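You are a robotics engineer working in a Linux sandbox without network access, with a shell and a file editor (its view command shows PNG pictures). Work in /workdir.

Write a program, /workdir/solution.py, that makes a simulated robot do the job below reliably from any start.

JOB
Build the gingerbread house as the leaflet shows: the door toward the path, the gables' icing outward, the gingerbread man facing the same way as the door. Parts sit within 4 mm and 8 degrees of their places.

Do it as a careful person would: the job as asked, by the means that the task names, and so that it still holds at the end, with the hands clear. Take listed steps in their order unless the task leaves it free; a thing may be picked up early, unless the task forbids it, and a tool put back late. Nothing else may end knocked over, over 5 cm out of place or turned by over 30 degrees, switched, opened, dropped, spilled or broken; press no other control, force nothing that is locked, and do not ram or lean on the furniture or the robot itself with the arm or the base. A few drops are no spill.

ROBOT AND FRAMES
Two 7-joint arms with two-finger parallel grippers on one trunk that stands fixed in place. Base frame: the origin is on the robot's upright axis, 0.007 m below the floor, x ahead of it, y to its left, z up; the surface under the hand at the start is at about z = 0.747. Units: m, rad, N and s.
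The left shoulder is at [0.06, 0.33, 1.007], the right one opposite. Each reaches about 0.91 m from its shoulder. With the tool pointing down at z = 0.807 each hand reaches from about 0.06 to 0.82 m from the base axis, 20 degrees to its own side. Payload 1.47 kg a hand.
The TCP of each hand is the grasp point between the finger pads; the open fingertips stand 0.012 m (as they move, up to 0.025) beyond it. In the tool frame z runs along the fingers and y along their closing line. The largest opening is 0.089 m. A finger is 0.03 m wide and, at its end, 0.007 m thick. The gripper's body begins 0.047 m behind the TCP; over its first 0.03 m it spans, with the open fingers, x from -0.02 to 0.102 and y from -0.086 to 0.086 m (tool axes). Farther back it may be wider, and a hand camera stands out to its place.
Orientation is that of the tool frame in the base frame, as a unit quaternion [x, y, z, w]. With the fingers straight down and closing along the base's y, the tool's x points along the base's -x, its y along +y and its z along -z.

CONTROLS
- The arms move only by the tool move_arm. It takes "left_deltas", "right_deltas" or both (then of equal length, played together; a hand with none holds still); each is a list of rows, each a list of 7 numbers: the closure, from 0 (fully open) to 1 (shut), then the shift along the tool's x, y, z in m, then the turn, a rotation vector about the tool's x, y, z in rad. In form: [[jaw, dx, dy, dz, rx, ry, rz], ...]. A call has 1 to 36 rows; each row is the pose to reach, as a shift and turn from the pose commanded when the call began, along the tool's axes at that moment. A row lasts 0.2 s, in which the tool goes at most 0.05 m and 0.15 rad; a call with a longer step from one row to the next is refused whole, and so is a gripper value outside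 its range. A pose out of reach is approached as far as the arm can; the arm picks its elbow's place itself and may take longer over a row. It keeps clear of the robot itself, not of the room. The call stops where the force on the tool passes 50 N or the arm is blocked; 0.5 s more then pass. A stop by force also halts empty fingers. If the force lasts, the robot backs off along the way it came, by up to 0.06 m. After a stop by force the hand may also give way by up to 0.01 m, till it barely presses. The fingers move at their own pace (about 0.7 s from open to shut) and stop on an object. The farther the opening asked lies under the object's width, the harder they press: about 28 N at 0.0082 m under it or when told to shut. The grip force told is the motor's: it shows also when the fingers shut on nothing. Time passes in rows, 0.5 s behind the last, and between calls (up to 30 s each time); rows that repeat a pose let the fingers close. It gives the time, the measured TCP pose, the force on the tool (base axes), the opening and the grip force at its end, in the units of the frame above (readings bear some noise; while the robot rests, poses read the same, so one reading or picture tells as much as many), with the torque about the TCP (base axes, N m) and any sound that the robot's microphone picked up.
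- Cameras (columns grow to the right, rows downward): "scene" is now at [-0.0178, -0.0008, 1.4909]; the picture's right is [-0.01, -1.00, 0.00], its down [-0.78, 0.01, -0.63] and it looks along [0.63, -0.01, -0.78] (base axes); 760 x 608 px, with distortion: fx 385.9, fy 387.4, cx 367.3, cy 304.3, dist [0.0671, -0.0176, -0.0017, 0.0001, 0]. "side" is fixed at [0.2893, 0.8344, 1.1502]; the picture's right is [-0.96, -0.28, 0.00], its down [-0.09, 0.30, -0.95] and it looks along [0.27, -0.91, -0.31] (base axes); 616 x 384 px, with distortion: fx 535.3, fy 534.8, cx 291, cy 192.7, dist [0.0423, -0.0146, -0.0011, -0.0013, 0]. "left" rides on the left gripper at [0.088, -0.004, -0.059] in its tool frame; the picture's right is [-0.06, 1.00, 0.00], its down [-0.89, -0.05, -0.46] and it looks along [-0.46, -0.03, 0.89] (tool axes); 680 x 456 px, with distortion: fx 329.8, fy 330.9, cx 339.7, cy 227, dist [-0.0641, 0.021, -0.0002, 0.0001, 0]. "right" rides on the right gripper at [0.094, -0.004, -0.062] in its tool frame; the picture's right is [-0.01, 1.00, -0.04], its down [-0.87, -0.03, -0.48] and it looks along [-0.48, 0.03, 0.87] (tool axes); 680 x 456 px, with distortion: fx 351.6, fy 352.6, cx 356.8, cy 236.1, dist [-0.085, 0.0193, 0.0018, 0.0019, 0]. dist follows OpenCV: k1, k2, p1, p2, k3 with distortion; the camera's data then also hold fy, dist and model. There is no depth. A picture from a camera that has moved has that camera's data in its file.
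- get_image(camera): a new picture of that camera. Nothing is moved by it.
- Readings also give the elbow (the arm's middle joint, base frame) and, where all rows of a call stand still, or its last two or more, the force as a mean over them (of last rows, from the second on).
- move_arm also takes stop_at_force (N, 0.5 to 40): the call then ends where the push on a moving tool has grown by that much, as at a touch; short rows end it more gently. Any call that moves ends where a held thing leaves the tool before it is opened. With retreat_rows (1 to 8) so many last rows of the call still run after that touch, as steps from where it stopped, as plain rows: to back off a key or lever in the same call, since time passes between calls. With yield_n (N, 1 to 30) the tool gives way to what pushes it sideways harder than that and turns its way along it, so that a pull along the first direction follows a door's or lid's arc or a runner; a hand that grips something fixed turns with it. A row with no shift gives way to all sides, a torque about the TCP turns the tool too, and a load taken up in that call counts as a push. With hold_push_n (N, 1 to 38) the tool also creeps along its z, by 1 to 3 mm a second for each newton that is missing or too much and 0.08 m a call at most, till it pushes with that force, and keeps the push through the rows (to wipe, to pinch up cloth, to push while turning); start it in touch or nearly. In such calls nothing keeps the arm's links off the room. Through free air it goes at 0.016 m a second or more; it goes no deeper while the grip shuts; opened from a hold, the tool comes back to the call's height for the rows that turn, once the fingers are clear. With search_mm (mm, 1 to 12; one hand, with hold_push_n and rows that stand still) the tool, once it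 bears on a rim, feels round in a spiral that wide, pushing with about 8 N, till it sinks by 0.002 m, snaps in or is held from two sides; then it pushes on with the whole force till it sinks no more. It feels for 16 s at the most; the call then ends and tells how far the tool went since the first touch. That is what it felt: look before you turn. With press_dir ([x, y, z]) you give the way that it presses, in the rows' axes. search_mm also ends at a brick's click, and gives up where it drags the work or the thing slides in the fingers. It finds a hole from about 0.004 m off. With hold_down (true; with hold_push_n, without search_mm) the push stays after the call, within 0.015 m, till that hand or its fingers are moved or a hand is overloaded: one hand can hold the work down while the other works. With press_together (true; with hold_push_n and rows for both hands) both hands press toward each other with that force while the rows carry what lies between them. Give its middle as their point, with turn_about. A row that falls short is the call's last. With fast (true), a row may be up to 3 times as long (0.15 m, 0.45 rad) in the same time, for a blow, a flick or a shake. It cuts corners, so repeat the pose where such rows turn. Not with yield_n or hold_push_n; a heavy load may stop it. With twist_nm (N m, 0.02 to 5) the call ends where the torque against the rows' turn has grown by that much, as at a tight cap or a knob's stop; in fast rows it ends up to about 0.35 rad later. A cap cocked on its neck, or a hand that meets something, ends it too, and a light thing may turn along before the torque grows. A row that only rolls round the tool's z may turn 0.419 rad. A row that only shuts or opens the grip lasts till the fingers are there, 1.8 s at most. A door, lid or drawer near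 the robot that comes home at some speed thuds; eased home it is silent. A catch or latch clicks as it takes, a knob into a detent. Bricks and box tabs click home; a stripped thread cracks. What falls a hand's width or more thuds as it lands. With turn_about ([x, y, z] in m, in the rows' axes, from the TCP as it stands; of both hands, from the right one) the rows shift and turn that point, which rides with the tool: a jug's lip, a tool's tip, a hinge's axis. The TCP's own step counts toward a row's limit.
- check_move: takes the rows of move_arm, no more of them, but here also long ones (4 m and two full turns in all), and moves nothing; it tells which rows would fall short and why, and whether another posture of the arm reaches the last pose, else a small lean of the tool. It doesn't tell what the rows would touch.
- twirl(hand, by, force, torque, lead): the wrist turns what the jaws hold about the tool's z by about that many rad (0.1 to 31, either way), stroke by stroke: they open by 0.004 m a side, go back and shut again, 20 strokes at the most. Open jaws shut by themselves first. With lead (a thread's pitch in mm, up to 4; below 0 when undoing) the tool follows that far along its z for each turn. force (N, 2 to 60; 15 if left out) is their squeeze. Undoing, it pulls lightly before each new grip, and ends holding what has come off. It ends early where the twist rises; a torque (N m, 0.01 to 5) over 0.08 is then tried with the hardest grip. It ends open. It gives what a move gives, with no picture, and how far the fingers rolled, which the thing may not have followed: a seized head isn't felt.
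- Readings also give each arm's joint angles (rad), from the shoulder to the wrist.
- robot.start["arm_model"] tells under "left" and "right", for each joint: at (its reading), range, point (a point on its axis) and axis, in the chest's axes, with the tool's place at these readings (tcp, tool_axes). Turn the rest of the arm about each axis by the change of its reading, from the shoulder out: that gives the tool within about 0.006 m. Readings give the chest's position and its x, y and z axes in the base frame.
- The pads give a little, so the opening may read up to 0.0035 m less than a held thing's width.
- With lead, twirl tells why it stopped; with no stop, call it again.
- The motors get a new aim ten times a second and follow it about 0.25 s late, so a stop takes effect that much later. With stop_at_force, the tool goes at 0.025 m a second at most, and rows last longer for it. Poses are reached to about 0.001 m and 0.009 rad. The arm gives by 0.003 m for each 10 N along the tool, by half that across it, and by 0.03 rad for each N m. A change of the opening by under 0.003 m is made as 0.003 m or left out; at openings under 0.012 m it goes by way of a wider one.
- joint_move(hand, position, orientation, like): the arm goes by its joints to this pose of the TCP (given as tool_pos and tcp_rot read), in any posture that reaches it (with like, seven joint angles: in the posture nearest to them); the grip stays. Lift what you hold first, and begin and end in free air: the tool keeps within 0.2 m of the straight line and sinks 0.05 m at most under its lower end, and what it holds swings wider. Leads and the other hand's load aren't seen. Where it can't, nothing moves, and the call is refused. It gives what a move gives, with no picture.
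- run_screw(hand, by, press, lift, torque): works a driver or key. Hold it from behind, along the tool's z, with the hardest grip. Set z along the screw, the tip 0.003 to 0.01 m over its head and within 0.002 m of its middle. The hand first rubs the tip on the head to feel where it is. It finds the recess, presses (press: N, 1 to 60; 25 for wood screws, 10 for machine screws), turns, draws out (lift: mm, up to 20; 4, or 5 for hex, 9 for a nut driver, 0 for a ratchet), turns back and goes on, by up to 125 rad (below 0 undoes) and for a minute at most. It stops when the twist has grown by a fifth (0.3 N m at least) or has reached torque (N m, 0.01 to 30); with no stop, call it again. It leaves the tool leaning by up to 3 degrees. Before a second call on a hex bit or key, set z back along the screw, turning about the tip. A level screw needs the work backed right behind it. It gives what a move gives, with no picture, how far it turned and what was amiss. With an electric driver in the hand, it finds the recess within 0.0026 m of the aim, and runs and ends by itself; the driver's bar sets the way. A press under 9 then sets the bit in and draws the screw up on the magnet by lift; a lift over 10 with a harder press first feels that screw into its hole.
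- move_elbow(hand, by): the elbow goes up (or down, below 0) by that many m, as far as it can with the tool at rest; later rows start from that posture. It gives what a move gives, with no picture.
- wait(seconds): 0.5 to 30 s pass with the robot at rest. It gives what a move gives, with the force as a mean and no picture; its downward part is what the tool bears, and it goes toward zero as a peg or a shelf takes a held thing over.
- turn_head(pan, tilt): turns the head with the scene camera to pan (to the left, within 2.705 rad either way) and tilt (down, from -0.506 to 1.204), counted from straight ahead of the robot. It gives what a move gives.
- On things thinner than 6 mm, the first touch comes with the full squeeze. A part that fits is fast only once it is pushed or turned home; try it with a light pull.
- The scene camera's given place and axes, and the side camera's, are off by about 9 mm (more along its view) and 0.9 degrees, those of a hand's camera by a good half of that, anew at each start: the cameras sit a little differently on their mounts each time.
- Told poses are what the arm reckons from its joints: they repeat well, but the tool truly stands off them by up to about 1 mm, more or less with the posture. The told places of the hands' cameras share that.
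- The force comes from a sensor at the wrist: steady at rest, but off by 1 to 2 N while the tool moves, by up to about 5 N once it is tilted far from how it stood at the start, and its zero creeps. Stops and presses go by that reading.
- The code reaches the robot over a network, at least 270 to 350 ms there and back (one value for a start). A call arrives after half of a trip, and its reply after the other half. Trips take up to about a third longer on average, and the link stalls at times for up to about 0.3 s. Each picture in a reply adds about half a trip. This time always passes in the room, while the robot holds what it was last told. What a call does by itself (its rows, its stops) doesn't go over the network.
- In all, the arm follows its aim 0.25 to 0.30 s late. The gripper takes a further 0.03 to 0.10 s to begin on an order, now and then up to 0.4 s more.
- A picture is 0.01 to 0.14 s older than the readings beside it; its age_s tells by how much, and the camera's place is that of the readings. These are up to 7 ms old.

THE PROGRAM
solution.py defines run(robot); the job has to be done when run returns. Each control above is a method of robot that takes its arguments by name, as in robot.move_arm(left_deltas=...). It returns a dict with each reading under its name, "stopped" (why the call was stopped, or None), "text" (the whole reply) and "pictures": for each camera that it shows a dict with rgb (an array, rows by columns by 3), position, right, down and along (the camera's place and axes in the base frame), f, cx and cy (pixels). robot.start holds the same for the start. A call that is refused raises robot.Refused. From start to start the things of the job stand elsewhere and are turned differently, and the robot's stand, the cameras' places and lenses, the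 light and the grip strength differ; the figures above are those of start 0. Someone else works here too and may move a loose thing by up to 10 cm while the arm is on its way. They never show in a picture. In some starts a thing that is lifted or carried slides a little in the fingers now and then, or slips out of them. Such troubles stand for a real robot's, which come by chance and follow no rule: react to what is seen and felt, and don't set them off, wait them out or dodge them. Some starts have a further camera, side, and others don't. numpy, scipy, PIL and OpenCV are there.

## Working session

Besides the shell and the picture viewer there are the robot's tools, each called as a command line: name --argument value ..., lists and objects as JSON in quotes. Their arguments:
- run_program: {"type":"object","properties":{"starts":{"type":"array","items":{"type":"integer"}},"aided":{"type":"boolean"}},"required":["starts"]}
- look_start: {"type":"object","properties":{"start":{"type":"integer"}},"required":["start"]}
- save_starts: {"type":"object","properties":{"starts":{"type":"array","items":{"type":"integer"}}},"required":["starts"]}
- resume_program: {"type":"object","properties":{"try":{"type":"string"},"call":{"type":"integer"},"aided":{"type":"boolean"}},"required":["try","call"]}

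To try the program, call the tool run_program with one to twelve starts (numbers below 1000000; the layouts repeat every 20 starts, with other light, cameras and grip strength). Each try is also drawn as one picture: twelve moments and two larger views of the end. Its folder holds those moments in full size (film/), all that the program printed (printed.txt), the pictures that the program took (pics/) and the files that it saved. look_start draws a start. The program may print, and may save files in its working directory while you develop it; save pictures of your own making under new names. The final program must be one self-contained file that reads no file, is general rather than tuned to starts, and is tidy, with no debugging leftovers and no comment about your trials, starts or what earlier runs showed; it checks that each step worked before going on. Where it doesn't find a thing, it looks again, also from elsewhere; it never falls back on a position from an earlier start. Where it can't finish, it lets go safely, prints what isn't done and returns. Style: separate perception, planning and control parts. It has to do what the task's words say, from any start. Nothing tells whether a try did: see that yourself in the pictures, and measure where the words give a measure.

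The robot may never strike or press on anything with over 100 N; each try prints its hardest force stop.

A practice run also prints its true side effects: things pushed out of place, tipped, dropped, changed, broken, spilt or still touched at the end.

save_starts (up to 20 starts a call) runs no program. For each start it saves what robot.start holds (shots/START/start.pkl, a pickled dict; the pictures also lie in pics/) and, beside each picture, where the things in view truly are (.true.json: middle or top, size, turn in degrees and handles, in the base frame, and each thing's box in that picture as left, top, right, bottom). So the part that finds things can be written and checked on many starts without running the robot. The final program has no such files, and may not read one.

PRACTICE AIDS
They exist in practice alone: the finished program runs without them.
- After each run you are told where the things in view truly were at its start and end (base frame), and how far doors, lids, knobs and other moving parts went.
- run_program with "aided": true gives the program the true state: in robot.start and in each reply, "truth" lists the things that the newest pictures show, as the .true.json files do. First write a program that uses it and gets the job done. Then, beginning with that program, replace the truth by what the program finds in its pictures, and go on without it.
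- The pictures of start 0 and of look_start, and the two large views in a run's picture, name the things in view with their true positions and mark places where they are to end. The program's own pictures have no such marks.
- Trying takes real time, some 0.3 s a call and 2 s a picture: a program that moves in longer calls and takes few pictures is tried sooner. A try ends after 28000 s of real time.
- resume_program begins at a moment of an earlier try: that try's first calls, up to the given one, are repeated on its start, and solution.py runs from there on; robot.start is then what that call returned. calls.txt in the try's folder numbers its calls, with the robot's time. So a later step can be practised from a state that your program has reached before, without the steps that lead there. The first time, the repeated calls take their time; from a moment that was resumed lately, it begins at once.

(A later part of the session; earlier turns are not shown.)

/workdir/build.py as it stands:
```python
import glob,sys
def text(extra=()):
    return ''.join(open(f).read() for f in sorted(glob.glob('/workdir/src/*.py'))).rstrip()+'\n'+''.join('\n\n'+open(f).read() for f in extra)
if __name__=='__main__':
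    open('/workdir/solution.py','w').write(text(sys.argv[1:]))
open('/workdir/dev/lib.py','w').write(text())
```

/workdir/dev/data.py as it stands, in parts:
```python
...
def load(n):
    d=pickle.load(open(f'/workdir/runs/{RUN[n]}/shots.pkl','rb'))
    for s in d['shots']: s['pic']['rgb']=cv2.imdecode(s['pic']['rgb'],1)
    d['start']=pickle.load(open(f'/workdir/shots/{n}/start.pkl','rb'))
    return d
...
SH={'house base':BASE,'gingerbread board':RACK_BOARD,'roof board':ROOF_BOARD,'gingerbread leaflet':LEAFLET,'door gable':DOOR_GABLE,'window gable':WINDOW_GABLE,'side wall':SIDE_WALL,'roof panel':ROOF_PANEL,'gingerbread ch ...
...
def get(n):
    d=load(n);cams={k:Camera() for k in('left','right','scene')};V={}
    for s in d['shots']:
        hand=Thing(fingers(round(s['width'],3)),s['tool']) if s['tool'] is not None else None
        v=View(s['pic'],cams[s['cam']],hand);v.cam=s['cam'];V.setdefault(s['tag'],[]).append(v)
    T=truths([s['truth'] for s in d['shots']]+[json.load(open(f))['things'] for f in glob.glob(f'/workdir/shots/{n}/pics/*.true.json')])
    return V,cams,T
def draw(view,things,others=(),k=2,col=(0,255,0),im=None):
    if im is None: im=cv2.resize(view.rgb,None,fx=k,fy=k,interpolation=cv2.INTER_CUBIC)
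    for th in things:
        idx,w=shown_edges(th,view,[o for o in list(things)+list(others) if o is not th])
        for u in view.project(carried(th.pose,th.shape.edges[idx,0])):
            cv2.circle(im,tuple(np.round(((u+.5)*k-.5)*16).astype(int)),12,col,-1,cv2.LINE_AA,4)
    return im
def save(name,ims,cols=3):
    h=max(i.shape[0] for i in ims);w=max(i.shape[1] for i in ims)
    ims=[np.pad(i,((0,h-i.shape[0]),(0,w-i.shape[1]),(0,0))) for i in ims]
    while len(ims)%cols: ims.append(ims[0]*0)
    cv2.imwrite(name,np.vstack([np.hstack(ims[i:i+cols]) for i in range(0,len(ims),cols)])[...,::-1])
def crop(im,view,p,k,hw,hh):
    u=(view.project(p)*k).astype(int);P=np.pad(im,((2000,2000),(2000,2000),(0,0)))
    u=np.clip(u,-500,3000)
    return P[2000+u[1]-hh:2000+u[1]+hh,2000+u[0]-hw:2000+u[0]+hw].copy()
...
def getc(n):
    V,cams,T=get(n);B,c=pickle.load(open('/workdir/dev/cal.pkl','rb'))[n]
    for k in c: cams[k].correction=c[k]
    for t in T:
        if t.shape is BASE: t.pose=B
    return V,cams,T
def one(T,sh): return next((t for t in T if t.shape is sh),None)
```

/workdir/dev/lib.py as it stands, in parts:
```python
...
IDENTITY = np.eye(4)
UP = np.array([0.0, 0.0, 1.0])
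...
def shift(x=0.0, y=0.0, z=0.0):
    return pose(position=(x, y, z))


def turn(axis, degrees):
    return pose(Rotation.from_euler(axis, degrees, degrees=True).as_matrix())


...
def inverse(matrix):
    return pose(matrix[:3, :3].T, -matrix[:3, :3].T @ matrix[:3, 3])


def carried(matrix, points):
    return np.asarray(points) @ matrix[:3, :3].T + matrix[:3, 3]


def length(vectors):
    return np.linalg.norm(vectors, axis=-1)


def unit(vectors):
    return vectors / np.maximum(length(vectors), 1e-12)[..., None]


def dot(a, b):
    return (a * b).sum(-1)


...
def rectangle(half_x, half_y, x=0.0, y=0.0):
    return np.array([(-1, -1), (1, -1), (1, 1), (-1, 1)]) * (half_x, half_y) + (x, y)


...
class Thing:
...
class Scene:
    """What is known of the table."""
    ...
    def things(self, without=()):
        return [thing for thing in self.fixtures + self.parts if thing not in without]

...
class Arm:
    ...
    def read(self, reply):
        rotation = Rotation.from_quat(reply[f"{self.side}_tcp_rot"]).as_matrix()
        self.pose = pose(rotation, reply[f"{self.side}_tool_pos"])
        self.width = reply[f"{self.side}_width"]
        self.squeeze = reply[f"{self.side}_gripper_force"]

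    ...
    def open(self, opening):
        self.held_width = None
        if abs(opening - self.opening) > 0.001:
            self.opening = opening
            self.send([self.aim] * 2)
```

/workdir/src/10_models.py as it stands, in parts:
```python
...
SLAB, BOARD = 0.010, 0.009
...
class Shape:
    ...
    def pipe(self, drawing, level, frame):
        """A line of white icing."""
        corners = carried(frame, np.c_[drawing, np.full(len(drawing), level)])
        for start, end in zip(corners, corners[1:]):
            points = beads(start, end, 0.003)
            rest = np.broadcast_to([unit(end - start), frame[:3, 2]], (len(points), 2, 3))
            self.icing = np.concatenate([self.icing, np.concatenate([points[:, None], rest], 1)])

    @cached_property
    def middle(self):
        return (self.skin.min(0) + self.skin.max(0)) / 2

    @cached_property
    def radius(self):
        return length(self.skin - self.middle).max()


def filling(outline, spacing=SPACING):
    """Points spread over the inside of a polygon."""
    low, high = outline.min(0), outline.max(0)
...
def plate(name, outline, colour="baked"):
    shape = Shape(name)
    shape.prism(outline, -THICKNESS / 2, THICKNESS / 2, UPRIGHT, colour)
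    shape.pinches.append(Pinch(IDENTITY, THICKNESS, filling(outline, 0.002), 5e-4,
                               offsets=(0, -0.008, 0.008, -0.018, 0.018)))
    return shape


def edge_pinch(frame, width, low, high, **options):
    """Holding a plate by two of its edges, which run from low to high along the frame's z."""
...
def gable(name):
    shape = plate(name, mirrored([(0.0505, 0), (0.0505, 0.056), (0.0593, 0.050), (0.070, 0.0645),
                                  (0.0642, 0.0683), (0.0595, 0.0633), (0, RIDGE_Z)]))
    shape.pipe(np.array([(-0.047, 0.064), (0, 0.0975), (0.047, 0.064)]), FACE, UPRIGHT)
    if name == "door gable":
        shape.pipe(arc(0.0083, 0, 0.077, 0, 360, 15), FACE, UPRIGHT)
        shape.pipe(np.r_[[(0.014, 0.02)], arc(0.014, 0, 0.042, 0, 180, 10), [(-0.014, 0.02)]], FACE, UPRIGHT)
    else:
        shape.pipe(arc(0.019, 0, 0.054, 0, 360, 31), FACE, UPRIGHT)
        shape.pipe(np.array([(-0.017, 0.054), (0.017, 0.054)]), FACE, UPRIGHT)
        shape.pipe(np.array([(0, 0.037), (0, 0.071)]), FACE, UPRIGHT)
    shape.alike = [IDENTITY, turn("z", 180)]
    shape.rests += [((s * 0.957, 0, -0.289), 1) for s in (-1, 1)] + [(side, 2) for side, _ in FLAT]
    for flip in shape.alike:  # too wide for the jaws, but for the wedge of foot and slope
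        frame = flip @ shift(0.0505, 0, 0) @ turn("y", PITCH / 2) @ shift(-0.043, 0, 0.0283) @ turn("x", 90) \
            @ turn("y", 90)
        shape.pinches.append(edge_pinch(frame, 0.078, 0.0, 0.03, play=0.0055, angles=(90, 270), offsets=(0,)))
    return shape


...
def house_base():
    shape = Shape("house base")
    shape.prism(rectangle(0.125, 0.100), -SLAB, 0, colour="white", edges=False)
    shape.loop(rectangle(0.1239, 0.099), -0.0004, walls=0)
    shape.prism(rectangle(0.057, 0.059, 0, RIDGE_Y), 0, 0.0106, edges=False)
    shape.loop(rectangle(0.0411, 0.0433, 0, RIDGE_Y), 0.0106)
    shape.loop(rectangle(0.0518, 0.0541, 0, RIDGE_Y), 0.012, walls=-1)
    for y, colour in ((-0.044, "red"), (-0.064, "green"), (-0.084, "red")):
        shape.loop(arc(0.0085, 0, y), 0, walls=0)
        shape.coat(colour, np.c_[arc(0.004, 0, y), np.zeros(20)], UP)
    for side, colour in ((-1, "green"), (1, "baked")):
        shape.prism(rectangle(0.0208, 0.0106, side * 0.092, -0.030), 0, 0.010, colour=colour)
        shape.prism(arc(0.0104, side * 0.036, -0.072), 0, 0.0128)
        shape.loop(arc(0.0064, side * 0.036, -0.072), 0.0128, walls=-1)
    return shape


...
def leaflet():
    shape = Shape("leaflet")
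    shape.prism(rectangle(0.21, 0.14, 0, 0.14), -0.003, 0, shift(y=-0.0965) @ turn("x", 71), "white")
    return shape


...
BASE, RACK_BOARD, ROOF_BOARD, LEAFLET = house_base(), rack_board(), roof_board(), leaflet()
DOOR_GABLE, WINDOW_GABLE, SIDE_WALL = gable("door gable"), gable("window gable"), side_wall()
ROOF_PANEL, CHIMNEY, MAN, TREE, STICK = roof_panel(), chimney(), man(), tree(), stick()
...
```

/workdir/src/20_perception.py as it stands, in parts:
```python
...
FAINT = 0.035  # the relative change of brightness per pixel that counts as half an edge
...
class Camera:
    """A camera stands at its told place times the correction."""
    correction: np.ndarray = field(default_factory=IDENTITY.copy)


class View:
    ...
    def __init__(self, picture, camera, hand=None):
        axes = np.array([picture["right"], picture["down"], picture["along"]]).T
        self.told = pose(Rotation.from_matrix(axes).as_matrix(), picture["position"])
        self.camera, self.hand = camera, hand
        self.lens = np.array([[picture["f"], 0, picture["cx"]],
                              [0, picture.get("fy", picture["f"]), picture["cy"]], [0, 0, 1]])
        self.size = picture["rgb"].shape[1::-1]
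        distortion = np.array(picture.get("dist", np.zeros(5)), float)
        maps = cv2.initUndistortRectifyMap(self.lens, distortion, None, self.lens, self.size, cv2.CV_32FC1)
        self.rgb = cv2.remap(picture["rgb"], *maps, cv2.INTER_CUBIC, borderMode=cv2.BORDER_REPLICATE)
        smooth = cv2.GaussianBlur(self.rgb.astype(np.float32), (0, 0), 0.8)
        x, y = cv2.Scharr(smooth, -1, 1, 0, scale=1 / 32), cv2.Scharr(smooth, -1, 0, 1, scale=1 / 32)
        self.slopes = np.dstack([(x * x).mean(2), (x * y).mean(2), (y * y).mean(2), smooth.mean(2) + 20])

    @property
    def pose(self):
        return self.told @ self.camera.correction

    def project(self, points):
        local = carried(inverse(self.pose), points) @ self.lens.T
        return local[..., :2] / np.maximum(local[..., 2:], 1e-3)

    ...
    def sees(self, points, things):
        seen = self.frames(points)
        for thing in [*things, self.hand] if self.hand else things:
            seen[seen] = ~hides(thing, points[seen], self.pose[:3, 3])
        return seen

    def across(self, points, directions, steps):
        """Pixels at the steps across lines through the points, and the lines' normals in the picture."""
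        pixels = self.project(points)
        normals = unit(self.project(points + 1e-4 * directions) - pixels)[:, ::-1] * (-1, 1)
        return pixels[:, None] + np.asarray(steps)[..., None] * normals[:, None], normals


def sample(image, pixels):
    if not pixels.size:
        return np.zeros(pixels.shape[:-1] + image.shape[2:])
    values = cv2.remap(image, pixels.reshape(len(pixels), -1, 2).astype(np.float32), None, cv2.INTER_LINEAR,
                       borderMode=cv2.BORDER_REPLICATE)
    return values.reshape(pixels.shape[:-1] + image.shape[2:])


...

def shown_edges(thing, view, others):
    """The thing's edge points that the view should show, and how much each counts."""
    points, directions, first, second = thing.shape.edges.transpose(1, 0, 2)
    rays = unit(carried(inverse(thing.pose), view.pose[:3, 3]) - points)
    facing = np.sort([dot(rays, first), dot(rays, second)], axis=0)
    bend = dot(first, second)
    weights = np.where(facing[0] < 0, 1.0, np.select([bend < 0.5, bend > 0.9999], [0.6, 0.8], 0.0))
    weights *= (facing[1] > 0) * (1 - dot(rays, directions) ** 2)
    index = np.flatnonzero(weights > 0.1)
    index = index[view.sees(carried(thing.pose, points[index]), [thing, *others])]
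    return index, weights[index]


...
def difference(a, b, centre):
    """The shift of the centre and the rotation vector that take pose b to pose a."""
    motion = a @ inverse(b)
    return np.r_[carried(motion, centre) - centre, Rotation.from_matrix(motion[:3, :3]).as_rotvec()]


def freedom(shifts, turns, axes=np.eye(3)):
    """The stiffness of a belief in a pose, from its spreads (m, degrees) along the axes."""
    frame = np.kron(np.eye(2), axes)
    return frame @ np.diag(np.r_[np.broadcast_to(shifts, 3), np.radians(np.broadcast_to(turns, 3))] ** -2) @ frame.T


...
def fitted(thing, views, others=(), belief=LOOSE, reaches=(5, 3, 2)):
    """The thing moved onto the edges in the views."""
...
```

```bash
cd /workdir && python3 - <<'E'
p='/workdir/src/10_models.py';s=open(p).read()
s=s.replace('''rectangle(0.21, 0.14, 0, 0.14), -0.003, 0, shift(y=-0.0965) @ turn("x", 71), "white")''','''rectangle(0.21, 0.1485, 0, 0.1485), -0.003, 0, shift(0, -0.097, 0.005) @ turn("x", 60), "white")''')
open(p,'w').write(s)
p='/workdir/src/20_perception.py';s=open(p).read()
s=s.replace('''    """A camera stands at its told place times the correction."""
    correction: np.ndarray = field(default_factory=IDENTITY.copy)
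''','''    """A camera stands at its told place times the correction; white is how it shows white things."""
    correction: np.ndarray = field(default_factory=IDENTITY.copy)
    white: np.ndarray = None
''')
s=s.replace('''smooth.mean(2) + 20])
''','''smooth.mean(2) + 20])
        if camera.white is None:
            dimmest = smooth.min(2) * (smooth.max(2) < 250)
            camera.white = np.median(smooth[dimmest >= np.percentile(dimmest, 98)], axis=0)
''')
s+='''

COLOURS = ("baked", "white", "grey", "red", "green")


def ramp(values, low, high):
    return np.clip((values - low) / (high - low), 0, 1)


def colour_shares(rgb, white):
    """How well colours match each of COLOURS, from 0 to 1."""
    red, green, blue = np.moveaxis(np.log(rgb / white + 0.03), -1, 0)
    warmth, yellowness = red - green, green - blue
    neutral = ramp(np.hypot(warmth + 0.01, 0.7 * yellowness), 0.2, 0.08)
    return np.stack([ramp(warmth, 0.15, 0.32) * ramp(warmth, 1.0, 0.75), neutral * ramp(green, -1.0, -0.6),
                     neutral * ramp(green, -0.35, -0.6) * ramp(green, -2.2, -1.7), ramp(warmth, 0.45, 0.75),
                     ramp(warmth, -0.1, -0.25)], -1)


def facing_points(thing, view, others, points, normals, least):
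    """Which points of the thing's faces the view shows at least so squarely."""
    points = carried(thing.pose, points)
    shown = dot(normals @ thing.pose[:3, :3].T, unit(view.pose[:3, 3] - points)) > least
    shown[shown] = view.sees(points[shown], [thing, *others])
    return shown


def paint_support(thing, views, others=()):
    """How well the thing's colours are borne out, from 0 to 1."""
    shares = []
    for colour, patch in thing.shape.paint.items():
        patch = patch[::1 + len(patch) // 150]
        found = [[0.5]]
        for view in views:
            points = carried(thing.pose, patch[facing_points(thing, view, others, patch[:, 0], patch[:, 1], 0.25), 0])
            rgb = sample(view.rgb, view.project(points))
            found.append(colour_shares(rgb, view.camera.white)[:, COLOURS.index(colour)])
        shares.append(np.concatenate(found).mean())
    return np.mean(shares)


def icing_evidence(thing, views, others=()):
    """Above 0 for each bit of the thing's icing that shows as a pale line, below 0 where none shows."""
    evidence = 0.0
    for view in views:
        icing = thing.shape.icing
        icing = icing[facing_points(thing, view, others, icing[:, 0], icing[:, 2], 0.22)]
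        points = carried(thing.pose, icing[:, 0])
        steps = np.arange(-5, 6) * 0.0007 * view.lens[0, 0] / length(points - view.pose[:3, 3])[:, None]
        pixels, _ = view.across(points, icing[:, 1] @ thing.pose[:3, :3].T, steps)
        pale = np.log(sample(view.rgb, pixels)[..., 1:].mean(-1) + 8)
        ridge = (pale[:, 3:-3] - np.maximum(pale[:, :-6], pale[:, 6:])).max(1)
        squareness = dot(icing[:, 2] @ thing.pose[:3, :3].T, unit(view.pose[:3, 3] - points))
        evidence += ((2 * ramp(ridge, 0.05, 0.25) - 0.8) * squareness).sum()
    return evidence


class Volume:
    """What the views say of each cell in a box: edges, by their direction, and colours."""
    PAIRS = np.triu_indices(3)

    def __init__(self, views, low, high, cell):
        self.views, self.low, self.cell = views, np.asarray(low), cell
        self.size = np.ceil((high - self.low) / cell).astype(int) + 1
        x, y = np.indices(self.size[:2]) * cell + self.low[:2, None, None]
        self.places = np.c_[x.ravel(), y.ravel()]
        totals = np.zeros((self.size[2], *self.size[:2], 12), np.float32)
        for view in views:
            layers = self.layers(view, cell * view.lens[0, 0] / length(view.pose[:3, 3] - (high + self.low) / 2))
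            for k, total in enumerate(totals):
                plane = np.array([[0, cell, low[0]], [cell, 0, low[1]], [0, 0, low[2] + k * cell], [0, 0, 1]])
                mapping = view.lens @ inverse(view.pose)[:3] @ plane
                ahead = mapping[2, 0] * np.arange(self.size[1]) + mapping[2, 1] * np.arange(self.size[0])[:, None]
                total += cv2.warpPerspective(layers, mapping, total.shape[1::-1], flags=cv2.WARP_INVERSE_MAP) \\
                    * (ahead + mapping[2, 2] > 0.03)[..., None]
        means = totals[..., :-1] / (totals[..., -1:] + 0.5)
        self.values = np.ascontiguousarray(means.reshape(len(totals), -1, 11).transpose(0, 2, 1))

    def layers(self, view, spread):
        """For each pixel: a quadratic form that is large for directions along its edge, the colours, and 1."""
        xx, xy, yy, brightness = np.moveaxis(view.slopes, -1, 0)
        energy = np.hypot(xx - yy, 2 * xy) + 1e-6
        cosine, sine = (yy - xx) / energy, -2 * xy / energy
        rows, columns = np.indices(energy.shape, np.float32)
        angle = np.arctan2(-sine, -cosine) / 2
        crest = np.all([energy >= cv2.remap(energy, columns + s * np.cos(angle), rows + s * np.sin(angle),
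                                            cv2.INTER_LINEAR) for s in (-1, 1)], 0)
        strength = crest * energy / (energy + (1.5 * FAINT * brightness) ** 2)
        spread = max(0.75 * spread, 1.2)
        cosine, sine = (cv2.GaussianBlur(strength * part, (0, 0), spread) * 2.5 * spread for part in (cosine, sine))
        excess = np.maximum(np.hypot(cosine, sine), 1)
        right, down, along = view.pose[:3, :3].T.astype(np.float32)
        u = right - along * ((columns - view.lens[0, 2]) / view.lens[0, 0]).astype(np.float32)[..., None]
        v = down - along * ((rows - view.lens[1, 2]) / view.lens[1, 1]).astype(np.float32)[..., None]
        form = [(cosine * (u[..., i] * u[..., j] - v[..., i] * v[..., j])
                 + sine * (u[..., i] * v[..., j] + v[..., i] * u[..., j])) * (1 + (i != j)) / excess
                / (dot(u, u) + dot(v, v)) * 2 for i, j in zip(*self.PAIRS)]
        shares = colour_shares(cv2.blur(view.rgb, (3, 3)).astype(np.float32), view.camera.white)
        layers = np.dstack([*form, shares, np.ones_like(energy)]).astype(np.float32)
        if view.hand:
            for side in (-1, 1):
                finger = view.hand.points[side * view.hand.shape.skin[:, 1] > 0]
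                outline = cv2.convexHull(np.clip(view.project(finger), -5000, 5000).astype(np.int32))
                layers[cv2.fillConvexPoly(np.zeros(energy.shape, np.uint8), outline, 1) > 0] = 0
        return layers

    def scores(self, shape, attitude):
        """How well the shape fits at each place, when turned and raised by the attitude."""
        centre = self.low + self.cell * self.size * (0.5, 0.5, 0)
        rays = unit(np.array([view.pose[:3, 3] for view in self.views]) - centre) @ attitude[:3, :3]
        weights = edge_weights(shape, rays[:, None]).sum(0)
        edges = shape.edges[drawn(weights, 90)]
        directions = edges[:, 1] @ attitude[:3, :3].T
        terms = [(edges[:, 0], slice(0, 6), directions[:, self.PAIRS[0]] * directions[:, self.PAIRS[1]] / len(edges))]
        for colour, patch in shape.paint.items():
            points = patch[drawn(np.maximum(patch[:, 1] @ rays.T, 0).sum(1) + 1e-6, 16), 0]
            layer = 6 + COLOURS.index(colour)
            terms.append((points, slice(layer, layer + 1), np.full((16, 1), 0.25 / 16 / len(shape.paint))))
        count = len(self.places)
        total = np.zeros(count, np.float32)
        for points, layers, factors in terms:
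            cells = np.rint((carried(attitude, points) - self.low * UP) / self.cell).astype(int)
            for (i, j, k), factor in zip(cells.tolist(), factors.astype(np.float32)):
                offset = i * self.size[1] + j
                first, last = max(0, -offset), min(count, count - offset)
                if 0 <= k < self.size[2] and first < last:
                    total[first:last] += factor.dot(self.values[k, layers, first + offset:last + offset])
        return total

    def candidates(self, shape, attitudes, count, allowed=None):
        """The best distinct poses of the shape among the attitudes."""
        peaks = []
        for attitude in attitudes:
            scores = self.scores(shape, attitude)
            if allowed:
                scores = scores * allowed(self.places, attitude)
            grid = scores.reshape(self.size[:2])
            index = np.flatnonzero(grid == cv2.dilate(grid, np.ones((5, 5), np.uint8)))
            peaks += [Thing(shape, shift(*self.places[k]) @ attitude, scores[k])
                      for k in index[np.argsort(-scores[index])[:6]]]
        kept = []
        for peak in sorted(peaks, key=lambda thing: -thing.score):
            if len(kept) < count and all(apart(peak, other) > 2.8 * self.cell for other in kept):
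                kept.append(peak)
        return kept


def drawn(weights, count):
    """Indices spread evenly over the weights."""
    return np.searchsorted(np.cumsum(weights), (np.arange(count) + 0.5) / count * weights.sum())


def apart(a, b):
    """About how far two placings of a shape are apart, not counting turns that keep its form."""
    back = inverse(a.pose) @ b.pose
    return min(length(carried(back @ change, a.shape.corners) - a.shape.corners).max() for change in a.shape.twins)


def resting(shape, down):
    """The shape's pose when it rests with that side down and its middle over the origin."""
    tipped = pose(Rotation.align_vectors([-UP], [down])[0].as_matrix())
    middle = carried(tipped, shape.middle)
    return shift(-middle[0], -middle[1], -carried(tipped, shape.skin)[:, 2].min()) @ tipped


def turned_round(shape, rest, cell):
    """The rest at headings that lie about a cell apart at its rim, without those that look the same."""
    step = np.degrees(1.8 * cell / length(carried(rest, shape.skin)[:, :2]).max())
    repeats = sum(abs((rest @ change @ inverse(rest))[2, 2] - 1) < 1e-3 for change in shape.twins)
    span = 360 / repeats
    return [turn("z", yaw) @ rest for yaw in np.linspace(0, span, int(np.ceil(span / step)), endpoint=False)]
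'''
s=s.replace('''def shown_edges(thing, view, others):
    """The thing's edge points that the view should show, and how much each counts."""
    points, directions, first, second = thing.shape.edges.transpose(1, 0, 2)
    rays = unit(carried(inverse(thing.pose), view.pose[:3, 3]) - points)
    facing = np.sort([dot(rays, first), dot(rays, second)], axis=0)
    bend = dot(first, second)
    weights = np.where(facing[0] < 0, 1.0, np.select([bend < 0.5, bend > 0.9999], [0.6, 0.8], 0.0))
    weights *= (facing[1] > 0) * (1 - dot(rays, directions) ** 2)
''','''def edge_weights(shape, rays):
    """How plainly each edge shows along the rays: outlines most, creases and prints less."""
    _, directions, first, second = shape.edges.transpose(1, 0, 2)
    a, b, bend = dot(rays, first) > 0, dot(rays, second) > 0, dot(first, second)
    inner = 0.6 * (bend < 0.5) + 0.8 * (bend > 0.9999)
    return ((a ^ b) + (a & b) * inner) * (1 - dot(rays, directions) ** 2)


def shown_edges(thing, view, others):
    """The thing's edge points that the view should show, and how much each counts."""
    points = thing.shape.edges[:, 0]
    weights = edge_weights(thing.shape, unit(carried(inverse(thing.pose), view.pose[:3, 3]) - points))
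''')
open(p,'w').write(s)
p='/workdir/src/10_models.py';s=open(p).read()
s=s.replace('''    @cached_property
    def radius(self):''','''    @cached_property
    def corners(self):
        return np.array(list(itertools.product(*zip(self.skin.min(0), self.skin.max(0)))))

    @cached_property
    def twins(self):
        """All turns that keep the form."""
        return [a @ b for a in self.same for b in self.alike]

    @cached_property
    def radius(self):''')
s=s.replace('''    shape.alike = [IDENTITY, turn("z", 180)]
    return shape


def roof_board''','''    return shape


def roof_board''').replace('''walls=-1)
    shape.alike = [IDENTITY, turn("z", 180)]
''','''walls=-1)
''')
open(p,'w').write(s)
E
python3 build.py dev/collect.py; cd dev; cat > t_head.py <<'E'
from data import *
import time
for n in range(20):
    V,c,T=get(n);t0=time.time();H=V['head'];o=[]
    for sh,low,high,cell in((BASE,(.15,-.65,.735),(1.0,.65,.765),.005),(RACK_BOARD,0,0,0),(ROOF_BOARD,0,0,0),(LEAFLET,(.4,-.6,.74),(1.2,.6,1.02),.008)):
        if cell: vol=Volume(H,np.array(low),np.array(high),cell)
        C=vol.candidates(sh,[shift(z=.745)@a for a in turned_round(sh,resting(sh,-UP),vol.cell)],5)
        t=one(T,sh)
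        Fi=[fitted(x,H,belief=freedom((.02,.02,.003),(.1,.1,10))) for x in C]
        for f in Fi: f.p=paint_support(f,H)
        k=int(np.argmax([f.score*f.p for f in Fi]));f=Fi[k]
        o.append('%s k%d %.2f %.2f %.2f '%(sh.name[:4],k,C[k].score,f.score,f.p)+(str((difference(f.pose,t.pose,t.middle)[[0,1,5]]*[1e3,1e3,57.3]).round().astype(int).tolist()) if t else str((f.pose[:2,3]).round(2))))
    print(n,' | '.join(o),'%.1fs'%(time.time()-t0))
E
python3 t_head.py
```

```text
0 hous k0 0.45 0.66 0.83 [-5, 7, 0] | rack k3 0.30 0.31 0.47 [-12, 8, -179] | roof k3 0.31 0.55 0.57 [-3, 6, 0] | leaf k0 0.60 0.54 0.85 [2, 8, 0] 2.8s
1 hous k0 0.51 0.66 0.81 [6, 15, 0] | rack k1 0.31 0.35 0.44 [6, 18, 0] | roof k2 0.30 0.50 0.58 [7, 14, 1] | leaf k0 0.59 0.76 0.86 [7, 18, -2] 2.8s
2 hous k0 0.48 0.71 0.81 [4, -10, 0] | rack k4 0.27 0.38 0.44 [14, -10, -1] | roof k0 0.38 0.60 0.54 [1, -9, 0] | leaf k1 0.55 0.81 0.81 [4, -13, -1] 2.7s
3 hous k0 0.49 0.72 0.85 [9, -8, 1] | rack k3 0.31 0.43 0.46 [8, -10, 0] | roof k1 0.38 0.59 0.56 [9, -9, 0] | leaf k3 0.50 0.87 0.82 [8, -8, 1] 2.5s
4 hous k0 0.52 0.62 0.86 [-11, 20, 0] | rack k1 0.32 0.35 0.42 [-12, 16, 1] | roof k0 0.39 0.50 0.52 [-11, 27, 1] | leaf k0 0.59 0.74 0.78 [-7, 22, 0] 2.6s
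5 hous k0 0.50 0.72 0.82 [3, -3, 0] | rack k2 0.28 0.41 0.42 [1, -4, 1] | roof k0 0.38 0.57 0.55 [5, -1, 0] | leaf k0 0.70 0.89 0.79 [2, -2, 2] 2.6s
6 hous k0 0.49 0.70 0.83 [-4, -7, -1] | rack k1 0.32 0.43 0.36 [-17, -6, 180] | roof k0 0.38 0.55 0.58 [-7, -6, 0] | leaf k0 0.60 0.86 0.86 [-7, -7, -1] 2.5s
7 hous k1 0.40 0.65 0.84 [-8, -20, -1] | rack k0 0.34 0.36 0.43 [-3, -14, -1] | roof k1 0.30 0.35 0.72 [-13, -22, -1] | leaf k0 0.56 0.51 0.88 [177, -26, 179] 2.6s
8 hous k1 0.27 0.69 0.72 [-14, 3, 1] | rack k1 0.31 0.40 0.40 [-17, 0, 1] | roof k0 0.43 0.50 0.59 [-11, 7, 0] | leaf k0 0.67 0.86 0.87 [-12, 7, 1] 2.7s
9 hous k0 0.50 0.72 0.87 [-15, -14, 0] | rack k0 0.33 0.44 0.47 [-13, -13, -1] | roof k0 0.39 0.55 0.55 [-17, -14, 0] | leaf k0 0.65 0.84 0.75 [-15, -16, 0] 2.7s
10 hous k1 0.37 0.65 0.89 [9, 20, -1] | rack k0 0.33 0.38 0.43 [11, 23, 0] | roof k1 0.38 0.47 0.55 [7, 18, -1] | leaf k0 0.61 0.57 0.85 [15, 19, -2] 2.6s
11 hous k2 0.31 0.72 0.82 [5, 12, -1] | rack k0 0.34 0.43 0.39 [10, 13, -1] | roof k0 0.47 0.61 0.58 [3, 14, -1] | leaf k0 0.67 0.88 0.76 [3, 8, -2] 2.5s
12 hous k0 0.38 0.47 0.79 [-23, 21, 1] | rack k4 0.25 0.32 0.41 [-22, 12, 1] | roof k2 0.28 0.36 0.60 [-17, 27, 1] | leaf k4 0.48 0.71 0.83 [-23, 20, 0] 2.7s
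13 hous k0 0.40 0.66 0.63 [9, -9, 0] | rack k0 0.35 0.36 0.47 [7, -12, 0] | roof k4 0.29 0.54 0.58 [10, -6, 0] | leaf k0 0.67 0.85 0.83 [13, -6, 0] 2.5s
14 hous k1 0.39 0.59 0.86 [12, -23, 0] | rack k0 0.35 0.46 0.42 [9, -21, 0] | roof k2 0.32 0.30 0.56 [14, -27, -180] | leaf k0 0.55 0.52 0.88 [195, -41, -178] 2.6s
15 hous k2 0.33 0.65 0.80 [7, -14, 0] | rack k2 0.27 0.38 0.41 [8, -11, 0] | roof k2 0.32 0.51 0.58 [5, -14, -1] | leaf k0 0.58 0.83 0.82 [5, -14, 0] 2.6s
16 hous k0 0.49 0.64 0.83 [-31, 4, 1] | rack k0 0.34 0.31 0.46 [-38, 2, 0] | roof k2 0.36 0.48 0.74 [-26, 8, 1] | leaf k1 0.48 0.76 0.82 [-34, 6, 1] 2.9s
17 hous k1 0.28 0.49 0.78 [-10, -7, -1] | rack k3 0.27 0.32 0.46 [-5, -11, -1] | roof k0 0.38 0.40 0.48 [-16, 2, -1] | leaf k0 0.53 0.71 0.82 [-6, -14, -1] 2.6s
18 hous k0 0.47 0.69 0.78 [-6, 14, 1] | rack k0 0.33 0.37 0.43 [-4, 17, 1] | roof k4 0.29 0.56 0.52 [-1, 12, 2] | leaf k1 0.50 0.80 0.86 [-7, 18, 0] 2.7s
19 hous k0 0.45 0.69 0.85 [-17, 10, -1] | rack k0 0.38 0.41 0.46 [-12, 10, -1] | roof k0 0.36 0.49 0.61 [-17, 12, 0] | leaf k0 0.70 0.79 0.88 [-16, 7, -1] 2.6s
```

```bash
cd /workdir/dev; cat > t_parts.py <<'E'
from data import *
import time
F=pickle.load(open('fit.pkl','rb'))
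for n in map(int,sys.argv[1:]):
    V,c,T=getc(n);T=[Thing(SH[t['name']],P) for t,P in F[n]];t0=time.time();o=[]
    table=one(T,BASE).pose[2,3]-SLAB
    sc=Scene(table,[t for t in T if t.shape in(BASE,RACK_BOARD,ROOF_BOARD)])
    for bs,vs,shapes in((RACK_BOARD,V['left'],(DOOR_GABLE,SIDE_WALL,MAN,TREE)),(ROOF_BOARD,V['right'],(ROOF_PANEL,CHIMNEY,STICK))):
        P=one(T,bs).points
        vol=Volume(vs,np.r_[P.min(0)[:2]-.08,table],np.r_[P.max(0)[:2]+.08,table+.12],.0025)
        for sh in shapes:
            att=[shift(z=table+h)@a for a in turned_round(sh,resting(sh,-UP),vol.cell) for h in(0,BOARD)]
            C=vol.candidates(sh,att,15)
            Fi=[fitted(x,vs,sc.fixtures,reaches=(5,3)) for x in C]
            tr=[t for t in T if t.shape is sh or(sh is DOOR_GABLE and t.shape is WINDOW_GABLE)]
            good=[];bad=[(0,0,0)]
            for f in Fi: f.p=paint_support(f,vs,sc.fixtures)
            for t in tr:
                ks=[k for k,f in enumerate(Fi) if apart(f,t)<.003]
                good.append('k%d %.2f %.2f %.2f'%(ks[0],C[ks[0]].score,Fi[ks[0]].score,Fi[ks[0]].p) if ks else 'MISS')
            bad+=[(f.score*f.p,f.score,f.p) for f in Fi if all(length(f.middle-t.middle)>.012 for t in T)]
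            o.append('%s %s X %.2f %.2f'%(sh.name[-5:],','.join(good),*max(bad)[1:]))
    print(n,' | '.join(o),'%.0fs'%(time.time()-t0))
E
export OMP_NUM_THREADS=1 OPENBLAS_NUM_THREADS=1; (python3 t_parts.py 0 2 4 6 8 > /tmp/o1 & python3 t_parts.py 3 11 13 14 15 > /tmp/o2; wait); cat /tmp/o1 /tmp/o2 | sed 's/0\././g'
```

```text
0 gable k1 .52 .54 .97,k0 .52 .61 .99 X .21 .91 |  wall k0 .74 .69 .95,k1 .71 .69 .91 X .17 .95 | d man k0 .42 .55 .97 X .26 .82 | tree k0 .34 .42 .77 X .13 .63 | panel k1 .70 .58 .90,k0 .72 .54 .90 X .00 .00 | imney MISS X .21 .36 | stick k1 .29 .48 .41,k0 .29 .43 .36 X .14 .38 6s
2 gable k0 .55 .50 .96,k1 .55 .50 .99 X .26 .90 |  wall k0 .75 .60 .95,k1 .73 .58 .90 X .30 .96 | d man k0 .41 .53 .94 X .21 .78 | tree k1 .29 .44 .64 X .11 .45 | panel k1 .69 .60 .89,k0 .70 .56 .91 X .00 .00 | imney k0 .58 .64 .88 X .29 .46 | stick k0 .28 .52 .24,k1 .23 .46 .27 X .14 .42 6s
4 gable k0 .56 .56 .96,k1 .56 .58 .98 X .00 .00 |  wall k0 .76 .68 .90,k1 .76 .68 .87 X .14 .94 | d man k0 .39 .51 .92 X .26 .80 | tree k0 .34 .39 .81 X .00 .00 | panel k1 .70 .59 .86,k0 .74 .56 .88 X .00 .00 | imney MISS X .21 .51 | stick k0 .28 .49 .41,k1 .27 .48 .44 X .13 .40 6s
6 gable k1 .53 .57 .93,k0 .56 .61 .93 X .00 .00 |  wall k0 .68 .68 .95,k1 .65 .64 .92 X .25 .88 | d man k0 .40 .51 .92 X .24 .86 | tree k0 .33 .39 .75 X .08 .47 | panel k0 .74 .54 .90,k1 .68 .50 .91 X .00 .00 | imney k0 .55 .54 .86 X .16 .75 | stick k0 .31 .44 .30,k3 .22 .44 .40 X .13 .39 6s
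8 gable k1 .47 .45 .92,k0 .51 .52 .96 X .00 .00 |  wall k0 .75 .67 .95,k1 .70 .69 .95 X .24 .88 | d man k0 .42 .50 .93 X .21 .94 | tree k0 .30 .40 .65 X .09 .48 | panel k0 .73 .51 .91,k1 .67 .52 .92 X .00 .00 | imney k0 .54 .58 .89 X .17 .48 | stick k1 .30 .52 .42,k0 .32 .52 .48 X .15 .45 6s
3 gable k1 .53 .57 .88,k0 .56 .60 .97 X .14 .80 |  wall k0 .71 .66 .89,k1 .69 .61 .93 X .49 .81 | d man k1 .39 .42 .87 X .26 .86 | tree k0 .36 .42 .77 X .14 .46 | panel k0 .72 .61 .93,k1 .71 .57 .94 X .00 .00 | imney k0 .54 .60 .88 X .22 .44 | stick k1 .30 .51 .38,k0 .32 .51 .39 X .16 .42 6s
11 gable k2 .48 .51 .91,k0 .51 .50 .93 X .00 .00 |  wall k0 .64 .53 .88,k1 .63 .54 .87 X .21 .80 | d man k0 .40 .42 .96 X .25 .76 | tree k0 .32 .31 .68 X .15 .36 | panel k0 .69 .54 .85,k1 .68 .48 .84 X .00 .00 | imney k0 .60 .59 .89 X .20 .48 | stick k1 .29 .53 .44,MISS X .14 .38 6s
13 gable k0 .53 .56 .97,k1 .51 .50 .94 X .20 .90 |  wall k1 .68 .61 .94,k0 .69 .58 .93 X .41 .78 | d man k0 .40 .49 .92 X .21 .82 | tree k0 .31 .39 .74 X .08 .43 | panel k1 .66 .53 .86,k0 .69 .55 .87 X .00 .00 | imney k0 .55 .62 .79 X .14 .35 | stick k1 .28 .46 .26,k0 .28 .45 .30 X .13 .41 6s
14 gable k0 .53 .50 .97,k1 .53 .51 .97 X .00 .00 |  wall k0 .68 .55 .85,k1 .65 .61 .90 X .14 .99 | d man k0 .37 .38 .92 X .12 .99 | tree k0 .26 .24 .46 X .15 .28 | panel k1 .66 .59 .91,k0 .68 .52 .90 X .00 .00 | imney k0 .57 .61 .80 X .18 .44 | stick k0 .28 .49 .29,k1 .23 .42 .30 X .09 .50 6s
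15 gable k0 .52 .49 .94,k1 .50 .45 .96 X .00 .00 |  wall k1 .63 .50 .84,k0 .63 .53 .89 X .24 .91 | d man k0 .42 .40 .96 X .23 .87 | tree k0 .27 .34 .46 X .12 .44 | panel k1 .65 .58 .86,k0 .65 .60 .89 X .00 .00 | imney k0 .55 .65 .91 X .29 .46 | stick k0 .32 .52 .38,k1 .30 .50 .41 X .10 .48 6s
```

```bash
cd /workdir/dev; python3 t_model.py tree "gingerbread man" | tr -s ' ' | awk '$NF>110' | sed 's/0\././g' | cut -c1-80; python3 - <<'E'
from data import *
F=pickle.load(open('fit.pkl','rb'))
ims=[]
for n in (14,11,3):
    V,c,T=getc(n);T=[Thing(SH[t['name']],P) for t,P in F[n]]
    for sh in (TREE,MAN):
        t=one(T,sh)
        for k in (0,2,3):
            v=V['left'][k];v.rgb=(255*(v.rgb/255)**.8).astype(np.uint8);ims.append(crop(draw(v,[t],T[:0],k=4,col=(255,255,0)),v,t.middle,4,160,180))
save('/tmp/a.png',ims,6)
E
```

```text
tree [21.6 4. 25.3] [-.6 . .8] d [-.5 -.1 -.3] q .32 n 199
tree [15.2 4. 44.3] [-.6 . .8] d [-.1 -.1 -.1] q .57 n 214
tree [ 6.4 4. 64.6] [-.6 . .8] d [ . -.2 . ] q .64 n 375
tree [-6.4 4. 64.6] [-.6 -. -.8] d [-.1 -.1 . ] q .59 n 390
tree [-15.1 4. 44.3] [-.6 -. -.8] d [ . -.1 -. ] q .57 n 228
tree [-21.6 4. 25.3] [-.6 -. -.8] d [ .4 -.1 -.3] q .36 n 228
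tree [-.7 -4. 18. ] [1. . .] d [ . .1 -.1] q .29 n 490
tree [2.8 -4. 26.4] [-.6 . .8] d [-.3 .2 -.2] q .38 n 207
tree [-.6 -4. 37. ] [1. . .] d [-. .2 .2] q .17 n 331
tree [14.4 -4. 45.4] [-.6 . .8] d [. .1 . ] q .48 n 206
tree [ . -4. 55.] [1. . .] d [-. .2 -.1] q .16 n 173
tree [ 6.4 -4. 64.6] [-.6 . .8] d [.1 .1 .1] q .60 n 324
tree [-6.4 -4. 64.6] [-.6 -. -.8] d [-. .1 . ] q .66 n 324
tree [-14.5 -4. 45.2] [-.6 -. -.8] d [ . .2 -. ] q .56 n 215
tree [-2.6 -4. 26.6] [-.6 -. -.8] d [ .3 .1 -.2] q .41 n 223
tree [27. -.1 18. ] [ . -1. .] d [-.2 . -.4] q .36 n 193
tree [2. -.1 37. ] [ . -1. .] d [.3 . .1] q .34 n 189
tree [13. . 55.] [ . -1. .] d [.3 . .1] q .33 n 188
tree [ . -. 74.] [ . -1. .] d [ .1 -. .2] q .34 n 125
tree [-13. -. 55.] [ . -1. .] d [-.3 -. -.1] q .26 n 183
tree [-2. -. 37.] [ . -1. .] d [-.4 -. -.1] q .27 n 192
tree [-27. -. 18.] [ . -1. .] d [ .2 -. -.2] q .38 n 193
tree [ .1 4. 18. ] [1. . .] d [ . .1 -.1] q .28 n 254
tree [ .1 4. 37. ] [1. . .] d [ . -.1 .3] q .17 n 175
ginger [15.2 4. 46.9] [-1. . .2] d [-.1 -. -.4] q .59 n 249
ginger [-14.8 4. 47. ] [-1. . -.2] d [ .1 . -.4] q .57 n 278
ginger [12.6 -4. 21.7] [-.2 . 1. ] d [-.2 .3 -. ] q .28 n 131
ginger [15.7 -4. 35.5] [1. . .1] d [-. . .2] q .45 n 231
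ginger [14.7 -4. 47. ] [-1. . .2] d [-. .1 -.3] q .46 n 267
ginger [-15. -4. 46.9] [-1. . -.2] d [ . .2 -.3] q .50 n 229
ginger [-15.8 -4. 35.5] [ 1. . -.1] d [. .1 .1] q .36 n 214
ginger [24. -. 41.] [ . -1. .] d [-. -. -.2] q .49 n 195
ginger [-24. -. 41.] [ . -1. .] d [ .1 . -.1] q .51 n 188
ginger [15.8 4. 35.5] [1. . .1] d [ . -.3 -.4] q .47 n 145
ginger [-15.7 4. 35.5] [ 1. . -.1] d [ . -.1 .2] q .61 n 152
ginger [-12.8 4. 2.7] [-.2 -. -1. ] d [ .2 -.1 -. ] q .33 n 111
```

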